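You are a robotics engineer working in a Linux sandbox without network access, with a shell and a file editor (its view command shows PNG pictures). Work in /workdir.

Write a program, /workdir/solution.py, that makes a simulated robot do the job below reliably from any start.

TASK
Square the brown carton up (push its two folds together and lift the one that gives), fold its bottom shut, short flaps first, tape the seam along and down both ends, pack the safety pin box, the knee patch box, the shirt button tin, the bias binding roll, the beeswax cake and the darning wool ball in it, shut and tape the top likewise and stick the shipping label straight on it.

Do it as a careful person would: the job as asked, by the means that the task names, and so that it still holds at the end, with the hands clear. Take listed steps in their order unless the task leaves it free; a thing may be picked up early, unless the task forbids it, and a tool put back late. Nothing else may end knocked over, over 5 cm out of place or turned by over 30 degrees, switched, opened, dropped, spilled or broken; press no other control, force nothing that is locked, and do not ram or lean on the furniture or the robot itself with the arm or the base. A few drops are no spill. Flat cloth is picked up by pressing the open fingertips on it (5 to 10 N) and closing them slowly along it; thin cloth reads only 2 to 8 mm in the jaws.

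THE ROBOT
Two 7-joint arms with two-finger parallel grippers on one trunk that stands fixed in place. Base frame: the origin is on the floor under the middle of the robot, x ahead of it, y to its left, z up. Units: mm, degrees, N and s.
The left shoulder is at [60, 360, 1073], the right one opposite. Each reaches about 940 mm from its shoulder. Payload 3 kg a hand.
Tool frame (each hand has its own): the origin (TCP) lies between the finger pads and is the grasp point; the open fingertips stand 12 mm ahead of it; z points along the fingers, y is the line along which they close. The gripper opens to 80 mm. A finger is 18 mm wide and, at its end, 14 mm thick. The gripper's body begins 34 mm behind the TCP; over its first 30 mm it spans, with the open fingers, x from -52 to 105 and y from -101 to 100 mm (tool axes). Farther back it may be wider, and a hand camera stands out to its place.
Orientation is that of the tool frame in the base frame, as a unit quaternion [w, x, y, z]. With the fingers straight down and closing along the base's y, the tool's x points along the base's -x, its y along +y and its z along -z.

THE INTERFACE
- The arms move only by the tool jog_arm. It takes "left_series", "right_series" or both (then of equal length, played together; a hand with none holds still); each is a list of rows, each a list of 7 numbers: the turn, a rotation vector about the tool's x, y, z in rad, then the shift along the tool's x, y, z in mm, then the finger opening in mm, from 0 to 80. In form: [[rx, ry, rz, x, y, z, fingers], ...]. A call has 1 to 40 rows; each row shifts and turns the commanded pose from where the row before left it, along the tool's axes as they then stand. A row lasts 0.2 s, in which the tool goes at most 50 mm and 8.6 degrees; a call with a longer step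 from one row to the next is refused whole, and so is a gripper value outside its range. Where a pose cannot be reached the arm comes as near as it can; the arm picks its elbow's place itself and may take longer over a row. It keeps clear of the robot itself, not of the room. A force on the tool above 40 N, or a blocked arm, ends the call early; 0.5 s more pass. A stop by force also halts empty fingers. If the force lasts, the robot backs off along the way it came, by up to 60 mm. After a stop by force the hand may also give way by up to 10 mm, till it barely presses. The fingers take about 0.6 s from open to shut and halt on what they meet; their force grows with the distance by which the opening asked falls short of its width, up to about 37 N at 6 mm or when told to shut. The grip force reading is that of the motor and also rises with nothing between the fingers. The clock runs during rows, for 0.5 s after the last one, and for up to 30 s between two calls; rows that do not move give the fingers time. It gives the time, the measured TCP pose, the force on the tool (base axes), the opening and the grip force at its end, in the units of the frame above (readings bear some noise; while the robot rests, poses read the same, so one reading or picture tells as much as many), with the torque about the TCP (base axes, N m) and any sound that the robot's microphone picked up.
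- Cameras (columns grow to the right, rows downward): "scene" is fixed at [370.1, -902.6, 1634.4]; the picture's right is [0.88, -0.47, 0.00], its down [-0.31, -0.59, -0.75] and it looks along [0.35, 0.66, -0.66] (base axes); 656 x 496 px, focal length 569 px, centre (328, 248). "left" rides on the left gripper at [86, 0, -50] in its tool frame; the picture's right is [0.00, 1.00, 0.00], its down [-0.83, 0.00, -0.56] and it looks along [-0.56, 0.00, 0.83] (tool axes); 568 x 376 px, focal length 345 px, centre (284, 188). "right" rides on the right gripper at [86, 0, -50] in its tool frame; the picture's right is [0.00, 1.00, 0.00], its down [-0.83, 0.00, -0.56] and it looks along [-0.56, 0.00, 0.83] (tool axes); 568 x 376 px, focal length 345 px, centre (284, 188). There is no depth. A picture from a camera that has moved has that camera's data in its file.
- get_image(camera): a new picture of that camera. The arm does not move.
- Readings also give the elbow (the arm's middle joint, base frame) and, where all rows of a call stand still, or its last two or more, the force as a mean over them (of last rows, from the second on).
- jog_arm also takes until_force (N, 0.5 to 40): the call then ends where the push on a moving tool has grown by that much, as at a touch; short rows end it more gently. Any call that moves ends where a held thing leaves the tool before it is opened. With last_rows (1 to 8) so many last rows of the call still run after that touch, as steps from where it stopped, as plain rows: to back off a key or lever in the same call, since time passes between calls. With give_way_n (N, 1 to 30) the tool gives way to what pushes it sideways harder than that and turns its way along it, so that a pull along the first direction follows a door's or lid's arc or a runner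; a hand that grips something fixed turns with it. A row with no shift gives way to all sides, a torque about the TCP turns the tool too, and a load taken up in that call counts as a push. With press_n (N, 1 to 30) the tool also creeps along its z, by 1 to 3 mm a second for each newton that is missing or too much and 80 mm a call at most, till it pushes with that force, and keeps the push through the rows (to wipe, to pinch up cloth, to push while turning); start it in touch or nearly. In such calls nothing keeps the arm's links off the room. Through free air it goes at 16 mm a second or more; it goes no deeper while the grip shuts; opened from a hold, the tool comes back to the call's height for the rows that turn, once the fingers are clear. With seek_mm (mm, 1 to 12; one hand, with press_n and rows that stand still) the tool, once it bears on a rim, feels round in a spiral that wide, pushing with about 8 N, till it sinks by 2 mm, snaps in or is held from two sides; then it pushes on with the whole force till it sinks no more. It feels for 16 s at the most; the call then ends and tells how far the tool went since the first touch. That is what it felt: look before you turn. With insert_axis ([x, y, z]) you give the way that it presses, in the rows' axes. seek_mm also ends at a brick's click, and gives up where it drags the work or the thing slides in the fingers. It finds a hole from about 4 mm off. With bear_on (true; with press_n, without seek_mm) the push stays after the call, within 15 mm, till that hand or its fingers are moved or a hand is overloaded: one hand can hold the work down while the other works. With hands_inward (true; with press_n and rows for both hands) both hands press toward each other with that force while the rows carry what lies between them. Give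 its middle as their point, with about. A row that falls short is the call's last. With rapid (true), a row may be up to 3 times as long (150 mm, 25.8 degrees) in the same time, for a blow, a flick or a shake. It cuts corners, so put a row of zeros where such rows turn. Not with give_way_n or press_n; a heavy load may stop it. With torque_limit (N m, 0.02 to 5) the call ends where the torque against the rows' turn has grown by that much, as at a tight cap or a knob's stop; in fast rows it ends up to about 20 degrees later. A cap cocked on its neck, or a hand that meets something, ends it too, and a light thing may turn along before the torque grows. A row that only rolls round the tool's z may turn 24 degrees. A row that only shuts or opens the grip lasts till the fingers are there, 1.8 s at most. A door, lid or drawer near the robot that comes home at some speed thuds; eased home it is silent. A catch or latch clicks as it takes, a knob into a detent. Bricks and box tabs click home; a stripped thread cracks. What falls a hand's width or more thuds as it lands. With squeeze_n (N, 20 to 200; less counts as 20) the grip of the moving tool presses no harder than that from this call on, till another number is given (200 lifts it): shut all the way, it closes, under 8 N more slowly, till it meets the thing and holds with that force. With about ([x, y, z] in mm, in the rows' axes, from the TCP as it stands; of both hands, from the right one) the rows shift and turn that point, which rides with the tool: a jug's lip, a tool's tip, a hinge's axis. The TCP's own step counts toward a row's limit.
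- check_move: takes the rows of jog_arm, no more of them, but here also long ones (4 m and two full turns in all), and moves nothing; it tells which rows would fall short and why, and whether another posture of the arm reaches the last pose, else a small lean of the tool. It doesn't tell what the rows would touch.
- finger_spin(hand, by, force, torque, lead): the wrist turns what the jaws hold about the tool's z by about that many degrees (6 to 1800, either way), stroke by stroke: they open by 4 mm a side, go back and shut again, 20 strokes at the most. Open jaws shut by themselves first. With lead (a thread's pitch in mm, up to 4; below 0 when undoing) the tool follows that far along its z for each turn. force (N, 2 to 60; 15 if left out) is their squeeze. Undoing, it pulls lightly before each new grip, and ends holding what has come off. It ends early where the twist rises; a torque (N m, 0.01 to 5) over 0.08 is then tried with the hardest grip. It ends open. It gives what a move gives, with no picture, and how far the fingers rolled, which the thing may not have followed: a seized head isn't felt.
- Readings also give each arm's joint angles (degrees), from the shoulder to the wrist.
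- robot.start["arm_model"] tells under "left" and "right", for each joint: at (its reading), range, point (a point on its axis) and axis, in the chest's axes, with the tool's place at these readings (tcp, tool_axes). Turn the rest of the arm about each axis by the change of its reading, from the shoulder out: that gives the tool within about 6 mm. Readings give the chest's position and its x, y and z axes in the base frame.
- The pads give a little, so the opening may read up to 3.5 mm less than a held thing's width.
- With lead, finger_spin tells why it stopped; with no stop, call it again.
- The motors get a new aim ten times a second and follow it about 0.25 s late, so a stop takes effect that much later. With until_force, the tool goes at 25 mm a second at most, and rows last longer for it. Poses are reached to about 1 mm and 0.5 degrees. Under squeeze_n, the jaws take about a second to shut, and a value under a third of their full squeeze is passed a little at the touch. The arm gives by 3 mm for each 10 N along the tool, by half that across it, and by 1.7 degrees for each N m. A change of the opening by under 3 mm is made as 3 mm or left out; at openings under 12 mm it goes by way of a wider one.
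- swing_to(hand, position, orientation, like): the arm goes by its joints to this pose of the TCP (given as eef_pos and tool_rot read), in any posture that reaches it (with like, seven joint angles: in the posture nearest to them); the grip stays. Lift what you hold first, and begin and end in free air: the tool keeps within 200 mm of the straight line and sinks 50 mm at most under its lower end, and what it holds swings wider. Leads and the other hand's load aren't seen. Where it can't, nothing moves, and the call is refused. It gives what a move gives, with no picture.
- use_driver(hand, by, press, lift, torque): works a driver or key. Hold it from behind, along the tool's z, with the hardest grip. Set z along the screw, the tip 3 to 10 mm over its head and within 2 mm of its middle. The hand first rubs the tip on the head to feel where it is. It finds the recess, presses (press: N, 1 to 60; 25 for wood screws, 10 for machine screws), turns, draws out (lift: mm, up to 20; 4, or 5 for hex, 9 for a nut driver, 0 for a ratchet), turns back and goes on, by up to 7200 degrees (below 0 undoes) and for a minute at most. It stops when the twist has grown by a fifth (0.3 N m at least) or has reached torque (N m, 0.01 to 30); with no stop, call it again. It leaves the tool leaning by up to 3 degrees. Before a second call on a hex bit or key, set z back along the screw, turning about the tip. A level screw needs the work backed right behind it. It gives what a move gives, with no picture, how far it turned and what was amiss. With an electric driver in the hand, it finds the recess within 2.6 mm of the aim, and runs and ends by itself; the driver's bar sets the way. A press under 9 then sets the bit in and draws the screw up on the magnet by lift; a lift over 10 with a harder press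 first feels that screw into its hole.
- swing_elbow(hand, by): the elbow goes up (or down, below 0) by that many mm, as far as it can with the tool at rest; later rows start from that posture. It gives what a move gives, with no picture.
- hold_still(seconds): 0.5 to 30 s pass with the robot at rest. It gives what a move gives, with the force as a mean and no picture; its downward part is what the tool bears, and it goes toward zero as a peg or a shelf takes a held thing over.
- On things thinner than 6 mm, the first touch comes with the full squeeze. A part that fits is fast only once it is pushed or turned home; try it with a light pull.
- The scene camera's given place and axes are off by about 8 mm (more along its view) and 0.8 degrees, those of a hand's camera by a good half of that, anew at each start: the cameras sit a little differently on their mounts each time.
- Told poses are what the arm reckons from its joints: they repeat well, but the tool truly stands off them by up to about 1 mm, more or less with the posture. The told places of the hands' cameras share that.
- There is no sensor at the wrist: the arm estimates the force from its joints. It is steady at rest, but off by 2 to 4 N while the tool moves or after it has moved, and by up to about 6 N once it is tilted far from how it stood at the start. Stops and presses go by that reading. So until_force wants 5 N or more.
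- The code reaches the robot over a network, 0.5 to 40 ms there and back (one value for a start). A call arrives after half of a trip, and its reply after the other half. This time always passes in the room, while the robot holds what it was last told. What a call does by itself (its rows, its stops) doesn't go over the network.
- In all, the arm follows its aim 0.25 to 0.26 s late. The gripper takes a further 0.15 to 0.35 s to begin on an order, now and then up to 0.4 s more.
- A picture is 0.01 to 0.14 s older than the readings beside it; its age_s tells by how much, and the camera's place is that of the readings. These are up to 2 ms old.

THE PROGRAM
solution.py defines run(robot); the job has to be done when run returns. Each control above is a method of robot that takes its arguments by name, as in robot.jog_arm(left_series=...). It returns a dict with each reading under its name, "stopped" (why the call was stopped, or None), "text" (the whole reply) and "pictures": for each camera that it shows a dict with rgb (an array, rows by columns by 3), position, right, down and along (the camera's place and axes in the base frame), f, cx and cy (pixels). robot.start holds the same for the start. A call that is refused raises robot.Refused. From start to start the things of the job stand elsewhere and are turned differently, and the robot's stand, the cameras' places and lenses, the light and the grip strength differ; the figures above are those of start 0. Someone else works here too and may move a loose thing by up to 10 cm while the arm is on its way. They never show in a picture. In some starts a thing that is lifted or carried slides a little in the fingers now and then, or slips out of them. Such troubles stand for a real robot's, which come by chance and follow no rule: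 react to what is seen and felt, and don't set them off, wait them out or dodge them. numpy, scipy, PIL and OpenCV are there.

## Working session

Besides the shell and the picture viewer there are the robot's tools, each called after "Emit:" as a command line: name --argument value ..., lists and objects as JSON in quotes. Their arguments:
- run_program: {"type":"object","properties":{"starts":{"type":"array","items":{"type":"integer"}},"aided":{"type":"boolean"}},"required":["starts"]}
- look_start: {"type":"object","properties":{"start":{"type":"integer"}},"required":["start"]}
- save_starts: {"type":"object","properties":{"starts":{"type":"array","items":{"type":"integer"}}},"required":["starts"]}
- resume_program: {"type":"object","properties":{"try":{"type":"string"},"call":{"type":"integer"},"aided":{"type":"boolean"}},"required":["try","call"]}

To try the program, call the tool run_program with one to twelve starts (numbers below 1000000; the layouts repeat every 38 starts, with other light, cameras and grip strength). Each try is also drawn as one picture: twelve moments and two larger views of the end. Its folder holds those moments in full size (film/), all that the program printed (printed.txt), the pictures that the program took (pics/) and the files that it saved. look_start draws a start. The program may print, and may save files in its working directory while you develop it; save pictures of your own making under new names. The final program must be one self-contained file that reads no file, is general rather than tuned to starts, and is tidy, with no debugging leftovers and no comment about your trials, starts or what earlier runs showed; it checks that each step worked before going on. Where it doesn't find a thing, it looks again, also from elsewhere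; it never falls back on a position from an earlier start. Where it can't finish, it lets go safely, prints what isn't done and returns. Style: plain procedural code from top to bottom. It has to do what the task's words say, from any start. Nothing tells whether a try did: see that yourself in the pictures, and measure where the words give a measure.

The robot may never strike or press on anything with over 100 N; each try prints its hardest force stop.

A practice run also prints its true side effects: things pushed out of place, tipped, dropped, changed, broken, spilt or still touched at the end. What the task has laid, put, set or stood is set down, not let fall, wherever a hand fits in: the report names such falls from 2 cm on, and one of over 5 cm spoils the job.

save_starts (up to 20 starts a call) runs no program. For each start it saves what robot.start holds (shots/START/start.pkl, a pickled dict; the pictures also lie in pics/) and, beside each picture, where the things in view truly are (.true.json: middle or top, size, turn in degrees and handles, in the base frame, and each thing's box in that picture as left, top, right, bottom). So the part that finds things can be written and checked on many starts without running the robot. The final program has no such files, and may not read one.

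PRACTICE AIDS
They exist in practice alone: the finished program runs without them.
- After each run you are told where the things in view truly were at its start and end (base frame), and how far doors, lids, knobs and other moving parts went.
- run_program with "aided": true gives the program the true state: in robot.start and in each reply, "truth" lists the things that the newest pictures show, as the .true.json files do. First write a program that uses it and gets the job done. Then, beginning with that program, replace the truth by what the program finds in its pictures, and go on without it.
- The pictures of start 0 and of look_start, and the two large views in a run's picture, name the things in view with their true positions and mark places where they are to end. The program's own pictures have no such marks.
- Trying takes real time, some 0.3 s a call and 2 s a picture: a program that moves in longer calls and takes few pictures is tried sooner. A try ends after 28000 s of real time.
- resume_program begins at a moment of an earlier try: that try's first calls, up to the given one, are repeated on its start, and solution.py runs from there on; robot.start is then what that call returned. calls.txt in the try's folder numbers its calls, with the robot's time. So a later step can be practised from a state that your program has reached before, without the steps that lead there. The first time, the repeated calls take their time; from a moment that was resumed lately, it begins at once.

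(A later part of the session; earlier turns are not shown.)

```bash
cd /workdir && cat src/b_vision.py src/c_find.py
```

```text
# ---------------------------------------------------------------- shapes, as lists of convex parts

def block(xs, ys, zs):
    return np.array([(x, y, z) for x in xs for y in ys for z in zs], float)


def prism(x, y, radii, zs, corners=24):
    return np.array([(x + r * sin(a), y + r * cos(a), z) for r, z in zip(radii, zs) for a in np.arange(corners) * 360 / corners])


def placed(parts, place):
    """Takes parts from a thing's own axes, with heights over the bench, into the room."""
    return [part @ turn(Z, place[2]).T + vec(place[0], place[1], BENCH) for part in parts]


def carton_parts(form, shear, flaps):
    """The carton's twelve panels. The flaps at the end that is worked on lean in by their angles: near, right, far, left."""
    side = vec(sin(shear), -cos(shear), 0) * 150.5
    corners = [vec(-75.25, 110, 0), vec(-75.25, -110, 0)]
    corners += [corner + side for corner in corners[::-1]]
    other_end = 0 if form in ("flat", "lying", "sleeve", "bottom up") else 90
    parts = []
    for i, angle in enumerate(flaps):
        a, b = corners[i], corners[(i + 1) % 4]
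        run, half = unit(b - a), (46, 42)[i % 2]
        outside = np.cross(run, Z)
        parts.append([end + Z * z + outside * t for end in (a, b) for z in (-half, half) for t in (0, 3.5)])
        for up, bend in ((Z, angle), (-Z, other_end)):
            length, face = up * cos(bend) - outside * sin(bend), outside * cos(bend) + up * sin(bend)
            parts.append([end + up * half + length * r + face * t for end in (a + run * 2.5, b - run * 2.5)
                          for r in (0, 75) for t in (0, 3.5)])
    parts = np.array(parts)
    if form in ("flat", "lying"):
        return parts[..., ::-1] * (-1, 1, 1) + (0, 75, 78.75)
    if form == "on its side":
        return parts[..., ::-1] * (-1, 1, 1) + (0, 0, 78.75)
    return parts + Z * (121 if other_end == 0 else 49.5)


def on_edge(parts):
    """The tape gun's parts when it stands on its roll and its handle's end, the roll's hub to the left."""
    return [(part - (36.6, 9.1, 29.5)) @ (turn(Y, -21.5) @ turn(X, -90)).T + Z * 54.8 for part in parts]


GUN_ROLL, GUN_ROLLER = prism(36.6, 9.1, (54.8, 54.8), (5, 54)), prism(140.2, -50, (13, 13), (5, 53), 12)
GUN_FRAME = np.vstack([block([127], [-44], (5, 54)), block([70], [52], (5, 54)), block([0], [-39], (0, 5)), block([135], [-49], (0, 5))])
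GUN_HANDLE = block((-154, -94, -34), (-29, -7), (11, 47))
HELD_LABEL = [block((-19, 57), (-38, 38), (95, 95.2)), np.vstack([block([-19], (-38, 38), [95]), block([-39], (-38, 38), [127])])]
THINGS = {   # colour, parts, and the angle after which the thing looks the same again
    "safety pin box": ("red", [block((-31, 31), (-22, 22), (5, 27))], 180),
    "knee patch box": ("green", [block((-33, 33), (-24, 24), (5, 31))], 180),
    "shirt button tin": ("blue", [prism(0, 0, (23.5, 25), (5, 29))], 1),
    "bias binding roll": ("pink", [prism(0, 0, (24, 24.5), (5, 33))], 1),
    "beeswax cake": ("yellow", [prism(0, 0, (24.5, 20.7), (5, 27), 6)], 60),
    "darning wool ball": ("grey", [prism(0, 0, (20, 26.5, 26.5, 20), (5, 15, 27, 37))], 1),
    "tray": ("brown", [block((-150, 150), (-100, 100), (0, 14))], 180),
    "tape gun": ("brown or black", [GUN_ROLL, GUN_ROLLER, GUN_FRAME], 360),
    "standing tape gun": ("brown or black", on_edge([GUN_ROLL, GUN_ROLLER, GUN_FRAME]), 360),
    "label": ("white", [block((-57, 57), (-38, 38), (75, 75.2))], 180),
    "flat carton": ("brown", [block((-121, 121), (-185, 185), (0, 10))], 180),
}
MARKS = {    # points at which a thing shows a colour of its own; the gun's hub is of the bench's colour
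    "tape gun": [("brown", prism(36.6, 9.1, [46], [54])), ("bench", prism(36.6, 9.1, [26], [54])),
                 ("dark", prism(140.2, -50, [6], [53]))],
    "standing tape gun": [("brown", block((-25, 0, 25), (-15, 0, 15), [105])), ("brown", block((71, 79), (-15, 0, 15), [155])),
                          *[("bench", block(range(-90, 31, 20), [y], [0])) for y in (-65, 65)]],
}


# ---------------------------------------------------------------- seeing

def photo(hand):
    """A picture from a hand's camera, with a mask for each colour that matters."""
    view = {key: np.asarray(value) for key, value in state["robot"].get_image(camera=hand)["pictures"][hand].items()}
    return coloured({**view, "hand": hand}, gap(hand))


def coloured(view, opening):
    smooth = cv2.GaussianBlur(view["rgb"].astype(np.float32) / 255, (0, 0), 0.7)
    hue, strength, light = cv2.split(cv2.cvtColor(smooth, cv2.COLOR_RGB2HSV))
    hue = (hue + 60) % 360 - 60
    rows, columns = np.indices(hue.shape)
    clear = (rows < 268) | (np.abs(columns - view["cx"]) < opening * 1.7 - 40)

    def tint(low, high, least):
        return (hue > low) & (hue < high) & (strength > least)

    def solid(mask):
        return ndimage.binary_fill_holes(cv2.morphologyEx(mask.astype(np.uint8), cv2.MORPH_CLOSE, np.ones((5, 5))))

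    bench = tint(135, 205, 0.09) & clear
    bench_hue, bench_light = (np.median(hue[bench]), np.median(light[bench])) if bench.sum() > 2000 else (170, 0.6)
    light /= bench_light
    brown, dark, white = tint(0, 75, 0.12), (light < 0.45) & clear, solid((strength < 0.15) & (light > 0.95))
    feeder = ndimage.binary_erosion((light < 0.72) & (strength < 0.28) & clear, iterations=3)
    masks = {"bench": bench, "brown": brown, "dark": dark, "brown or black": brown | dark,
             "red": solid(tint(-8, 14, 0.28)), "pink": solid(tint(-55, 10, 0.13) & (strength < 0.55)),
             "green": solid(ndimage.binary_opening(tint(75, bench_hue - 25, 0.13), np.ones((3, 3)))), "blue": solid(tint(205, 250, 0.3)),
             "yellow": solid(tint(33, 62, 0.64 - (hue - 35) / 60)), "grey": (strength < 0.22) & (light < 1.1), "pale": white,
             "white": ndimage.binary_propagation(white & ndimage.binary_dilation(feeder, iterations=8), mask=white)}
    return {**view, "clear": clear, "masks": {name: mask & clear for name, mask in masks.items()}}


def project(view, points, mount=None):
    """Pixels of points in the room. mount is how far the camera is shifted (mm) and turned (degrees) on its hand."""
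    mount = state["mount"][view["hand"]] if mount is None else mount
    seen = (points - view["position"]) @ np.column_stack([view["right"], view["down"], view["along"]]) - mount[:3]
    seen = seen - np.cross(np.radians(mount[3:]), seen)
    return seen[..., :2] / np.maximum(seen[..., 2:], 20) * view["f"] + (view["cx"] - 0.5, view["cy"] - 0.5)


def read(mask, pixels):
    return ndimage.map_coordinates(mask.astype(np.float32), [pixels[..., 1], pixels[..., 0]], order=1)


def shows(views, colour, points):
    """The share of the points in view that have a colour."""
    pixels = [project(view, points) for view in views]
    seen = sum(read(view["clear"], at).sum() for view, at in zip(views, pixels))
    return sum(read(view["masks"][colour], at).sum() for view, at in zip(views, pixels)) / max(seen, 1)


def top_view(views, colour, height):
    """A map of the bench at a height: 1 where the pictures show the colour, -1 where they show another, else 0."""
    cells = np.dstack([*np.meshgrid(MAP_X, MAP_Y, indexing="ij"), np.full((len(MAP_X), len(MAP_Y)), BENCH + height)])
    pixels = [project(view, cells) for view in views]
    seen = sum(read(view["clear"], at) for view, at in zip(views, pixels))
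    shown = sum(read(view["masks"][colour], at) for view, at in zip(views, pixels))
    return ((2 * shown - seen) / np.maximum(seen, 1)).astype(np.float32)


def patterns(name, yaw):
    """Weights on the map for a thing at a yaw: for its footprint's rim against the surroundings, and for each of its marks."""
    parts = THINGS[name][1]
    half = int(np.linalg.norm(np.vstack(parts)[:, :2], axis=1).max() / CELL) + 8
    inside = np.zeros((2 * half + 1,) * 2, np.uint8)
    for part in placed(parts, (0, 0, yaw)):
        cv2.fillConvexPoly(inside, cv2.convexHull(np.round(part[:, 1::-1] / CELL + half).astype(np.int32)), 1)
    rim = inside - cv2.erode(inside, np.ones((7, 7)))
    around = cv2.dilate(inside, np.ones((7, 7))) - inside
    marks = [np.histogram2d(*points[:, :2].T / CELL, len(inside), [(-half - 0.5, half + 0.5)] * 2)[0] / len(points)
             for points in placed([points for _, points in MARKS.get(name, [])], (0, 0, yaw))]
    return [rim / rim.sum() - around / around.sum(), *marks]


def likely_places(name, views, near, within):
    """Three places near a point at which a thing's footprint fits its colour, with none of that colour round it."""
    colour, parts, period = THINGS[name]
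    charts = [top_view(views, colour, parts[0][:, 2].max() - 4)]
    charts += [top_view(views, mark, points[0, 2]) for mark, points in MARKS.get(name, [])]
    charts[0][MAP_X < state["edge"] - 10] = -1
    yaws = np.arange(0, period, 6)
    fits = [sum(cv2.filter2D(chart, -1, pattern.astype(np.float32), borderType=cv2.BORDER_CONSTANT)
                for chart, pattern in zip(charts, patterns(name, yaw))) for yaw in yaws]
    best, places = np.max(fits, axis=0), []
    best[np.hypot(MAP_X[:, None] - near[0], MAP_Y - near[1]) > within] = -9
    for _ in range(3):
        i, j = np.unravel_index(best.argmax(), best.shape)
        places.append(vec(MAP_X[i], MAP_Y[j], yaws[np.argmax([fit[i, j] for fit in fits])]))
        best[np.hypot(MAP_X[:, None] - MAP_X[i], MAP_Y - MAP_Y[j]) < 35] = -9
    return places


def silhouette(view, parts):
    """Points on the outline that the parts make in a picture, as weights of their corners, and the outward normals."""
    pixels = [project(view, part) for part in parts]
    cover = np.zeros(view["clear"].shape, np.uint8)
    first, edges = 0, []
    for corners in pixels:
        hull = cv2.convexHull(corners.astype(np.float32), returnPoints=False).ravel()
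        cv2.fillConvexPoly(cover, np.round(corners[hull] * 16).astype(np.int32), 1, shift=4)
        for a, b in zip(hull, np.roll(hull, -1)):
            step = corners[b] - corners[a]
            count = min(100, round(np.linalg.norm(step) / 5))
            edges += [(first + a, first + b, (k + 0.5) / count, *unit(vec(step[1], -step[0]))) for k in range(count)]
        first += len(corners)
    edges = np.array(edges).reshape(-1, 5)
    weights = np.zeros((len(edges), first))
    for end, share in ((0, 1 - edges[:, 2]), (1, edges[:, 2])):
        weights[np.arange(len(edges)), edges[:, end].astype(int)] = share
    points, normals = project(view, weights @ np.vstack(parts)), edges[:, 3:]
    keep = (read(cover, points + 2.5 * normals) < 0.1) & (read(view["clear"], points) > 0.9)
    return weights[keep], normals[keep], points[keep]


def edge_offsets(view, colour, points, normals, reach):
    """How far along each normal the picture passes from the colour to its background; NaN where it does not."""
    steps = np.arange(-reach - 2, reach + 2.1, 0.5)
    pixels = points[:, None] + normals[:, None] * steps[:, None]
    inside = read(view["masks"][colour], pixels)
    outside = read(view["masks"]["bench"] if "brown" in colour else view["clear"] & ~view["masks"][colour], pixels)
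    border = (outside[:, 4:-5] < 0.5) & (outside[:, 5:-4] >= 0.5) & (inside[:, :-9] > 0.5) & (outside[:, 9:] > 0.5)
    offsets = np.where(border, steps[4:-5] + 0.25, 1e3)
    nearest = offsets[np.arange(len(points)), np.abs(offsets).argmin(axis=1)]
    return np.where(nearest < 1e3, nearest, np.nan)


def fit_shape(shape, colour, guess, spread, views, calibrate=False):
    """Adjusts a shape's numbers till its outline lies on the pictures' edges. Returns them and the share that then does.

    With calibrate, the cameras' mounts are adjusted along with them."""
    count = len(guess)
    start = np.r_[guess, 0, np.zeros(12 * calibrate)]
    spread = np.r_[spread, 0.5, np.tile([3, 3, 3, 0.35, 0.35, 0.35], 2 * calibrate)]
    x = start
    for reach in (30, 20, 12, 6, 3, 3):
        parts, targets, total, close = shape(x[:count]), [], 0, 0
        for view in views:
            weights, normals, points = silhouette(view, parts)
            offsets = edge_offsets(view, colour, points, normals, reach)
            found = np.isfinite(offsets)
            targets.append((view, weights[found], normals[found], points[found] + normals[found] * offsets[found, None]))
            near = np.abs(offsets - x[count]) < 2
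            plain = sum(read(view["masks"]["bench"], points + normals * off) for off in (-4, 4)) > 0.5
            total, close = total + np.sum(near | plain | ("brown" not in colour)), close + near.sum()

        def misses(numbers):
            corners = np.vstack(shape(numbers[:count]))
            mounts = dict(zip(HANDS, numbers[count + 1:].reshape(-1, 6)))
            return np.concatenate([np.sum((project(view, weights @ corners, mounts.get(view["hand"])) - target) * normals, axis=1)
                                   + numbers[count] for view, weights, normals, target in targets])

        for _ in range(3):
            miss = misses(x)
            slope = np.column_stack([(misses(x + step) - miss) * 100 for step in np.diag(spread) / 100])
            trust = 0.25 / (1 + (miss / (reach / 3)) ** 2)
            x = x - spread * np.linalg.solve(slope.T * trust @ slope + np.eye(len(x)), slope.T @ (trust * miss) + (x - start) / spread)
        if calibrate:
            state["mount"] = dict(zip(HANDS, x[count + 1:].reshape(2, 6)))
    return x[:count], close / max(total, 20)


def find_in(name, views, near, within):
    """A thing's place near a point as these pictures show it, or None."""
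    colour, parts, period = THINGS[name]
    fits = [fit_shape(lambda x: placed(parts, x), colour, guess, (10, 10, 8 if period > 1 else 0.01), views)
            for guess in likely_places(name, views, near, within)]
    fits = [fit for fit in fits if all(shows(views, mark, *placed([points], fit[0])) > 0.7 for mark, points in MARKS.get(name, []))]
    place, share = max(fits, key=lambda fit: fit[1], default=(None, 0))
    return vec(*place[:2], wrap(place[2], period)) if share > 0.55 else None


# ---------------------------------------------------------------- finding things

def look_down(hand, x, y):
    swing(hand, viewpoint(vec(np.clip(x, 520, 780), y, BENCH), 480, lean(X, 34, 1)))
    return photo(hand)


def search(name, hand, near, within):
    """Looks for a thing from several places above the bench."""
    for dx, dy in ((0, 0), (-120, 0), (120, 0), (0, 150), (0, -150)):
        place = find_in(name, [look_down(hand, near[0] + dx, near[1] + dy)], near, within)
        if place is not None:
            return place
    raise Trouble(f"the {name} was not found")


def has_moved(name, hand):
    """Finds a thing again, from where the hand is or else from above. Returns whether the hand has to aim anew."""
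    before, place = state[name], find_in(name, [photo(hand)], state[name], 125)
    searched = place is None
    if searched:
        place = search(name, hand, before, 200)
    state[name] = vec(*place[:2], before[2] + wrap(place[2] - before[2], THINGS[name][2]))
    return searched or np.abs(state[name] - before).max() > 15


def still_there(name, hand):
    """Whether an item, of which the hand's camera may see only a part, is where it was last found."""
    colour, parts, _ = THINGS[name]
    views = [photo(hand)]
    place, _ = fit_shape(lambda x: placed(parts, x), colour, state[name], (10, 10, 2), views)
    core = block(range(-15, 16, 3), range(-15, 16, 3), (10, 15, 20))
    return shows(views, colour, *placed([core], state[name])) > 0.2 and np.linalg.norm(place[:2] - state[name][:2]) < 12


def bench_edge(views):
    """How far ahead the bench begins."""
    chart = top_view(views, "bench", 0)
    share = (chart > 0).sum(axis=1) / np.maximum((chart != 0).sum(axis=1), 60)
    return MAP_X[np.convolve(share, np.repeat((1, -1), 10), "same")[MAP_X < 660].argmax()]


def slots_first(flat, views):
    """The flat carton's place, turned so that the slots in its upper layer lie left of its middle."""
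    def darkness(y):
        lines = [placed([block((*range(-110, -54, 5), *range(55, 111, 5)), [y + off], [11])], flat)[0] for off in range(-8, 9)]
        return max(sum(read(view["masks"]["dark"], project(view, line)).sum() for view in views) for line in lines)

    return vec(*flat[:2], wrap(flat[2] + (0 if darkness(35) > darkness(-35) else 180)))


def find_flat(near):
    """Looks for the flat carton from above."""
    for dy in (0, -120, 120):
        views = [look_down("right", near[0] + dx, near[1] + dy) for dx in (90, -70)]
        flat = find_in("flat carton", views, near, 250)
        if flat is not None:
            flat, *_, share = fit_carton(slots_first(flat, views), "flat", views)
            if share > 0.8:
                return flat
    raise Trouble("the flat carton was not found")


def calibrate(guess):
    """Looks at the flat carton from six sides to learn how each camera sits on its hand. Returns its place, or None."""
    views = []
    for hand in HANDS:
        state["mount"][hand] = np.zeros(6)
        for R in (lean(X, 34, 1), lean(-Y * SIDE[hand], 10), lean(X, 0)):
            swing(hand, viewpoint(spot(guess, 0, 0, BENCH), 420, R))
            views.append(photo(hand))
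        park(hand)
    flat, *_, share = fit_carton(slots_first(fit_carton(guess, "flat", views)[0], views), "flat", views, calibrate=True)
    return flat if share > 0.78 else None


def survey():
    """Finds everything on the bench. Returns the flat carton's place."""
    views = []
    for hand, ys in (("left", [290]), ("right", [-420, -70])):
        views += [look_down(hand, x, y) for y in ys for x in (760, 560)]
        park(hand)
    state["edge"] = bench_edge(views)

    def locate(name, hand, near, within):
        state[name] = find_in(name, views, near, within)
        if state[name] is None:
            state[name] = search(name, hand, near, within)
            park(hand)
        return state[name]

    for guess in likely_places("flat carton", views, (640, -60), 280):
        flat = calibrate(guess)
        if flat is not None:
            break
    need(flat is not None, "the flat carton was not found")
    locate("tape gun", "right", (660, -370), 300)
    locate("label", "right", (600, -530), 300)
    tray = locate("tray", "left", (700, 280), 350)
    for name in ITEMS:
        locate(name, "left", tray, 170)
    return flat


def fit_carton(place, form, views, calibrate=False):
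    """The carton's place, its walls' angle, its flaps' angles, and the share of its outline that fits the pictures."""
    shear, give = {"flat": (2, 0.5), "lying": (32, 12), "sleeve": (32, 12)}.get(form, (90, 2))
    flaps, flap_give = {"open": (state["flaps"], 15), "bottom up": (88, 4), "shut": (88, 4)}.get(form, (0, 3))
    x, share = fit_shape(lambda x: placed(carton_parts(form, x[3], x[4:]), x), "brown", np.r_[place, shear, np.zeros(4) + flaps],
                         (12, 12, 6, give, *[flap_give] * 4), views, calibrate)
    return x[:3], x[3], x[4:], share


def find_carton(form, views):
    """Finds the carton near its last place and keeps what was seen. Returns whether it has this form."""
    fit = fit_carton(state["box"], form, views)
    if fit[3] < 0.8:
        others = [fit_carton(state["box"] + (dx, dy, 0), form, views) for dx in range(-90, 91, 45) for dy in range(-90, 91, 45)]
        fit = fit_carton(max(others, key=lambda other: other[3])[0], form, views)
    if fit[3] > 0.6:
        state["box"], state["shear"] = fit[:2]
        state["flaps"] = fit[2] if form == "open" else state["flaps"]
    return fit[3] > 0.6


def views_of_carton(hands, height, back=0):
    """Pictures of the carton from two sides: from both hands, or from the right one while the left one holds it."""
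    middle = spot(state["box"], 0, 0, BENCH + height)
    lookouts = [("right", 95), ("right", 50)] if len(hands) == 1 else [("left", -50), ("right", 50)]
    views = []
    for hand, yaw in sorted(lookouts, key=lambda lookout: SIDE[lookout[0]] * aim(lookout[0])[0][1]):
        swing(hand, viewpoint(middle - Y * 60 * (state["shear"] < 60), 430 + back, lean(heading(yaw), 10)))
        views += [photo(hand)] if len(hands) == 1 else []
    return views or [photo(hand) for hand in hands]


def look_at_carton(form, hands=HANDS):
    """Checks that the carton has this form, if need be with a second look from farther off. Returns its place."""
    height = 100 if form in ("sleeve", "bottom up") else 50
    need(any(find_carton(form, views_of_carton(hands, height, back)) for back in (0, 70)), f"the carton was not found {form}")
    return state["box"]
```

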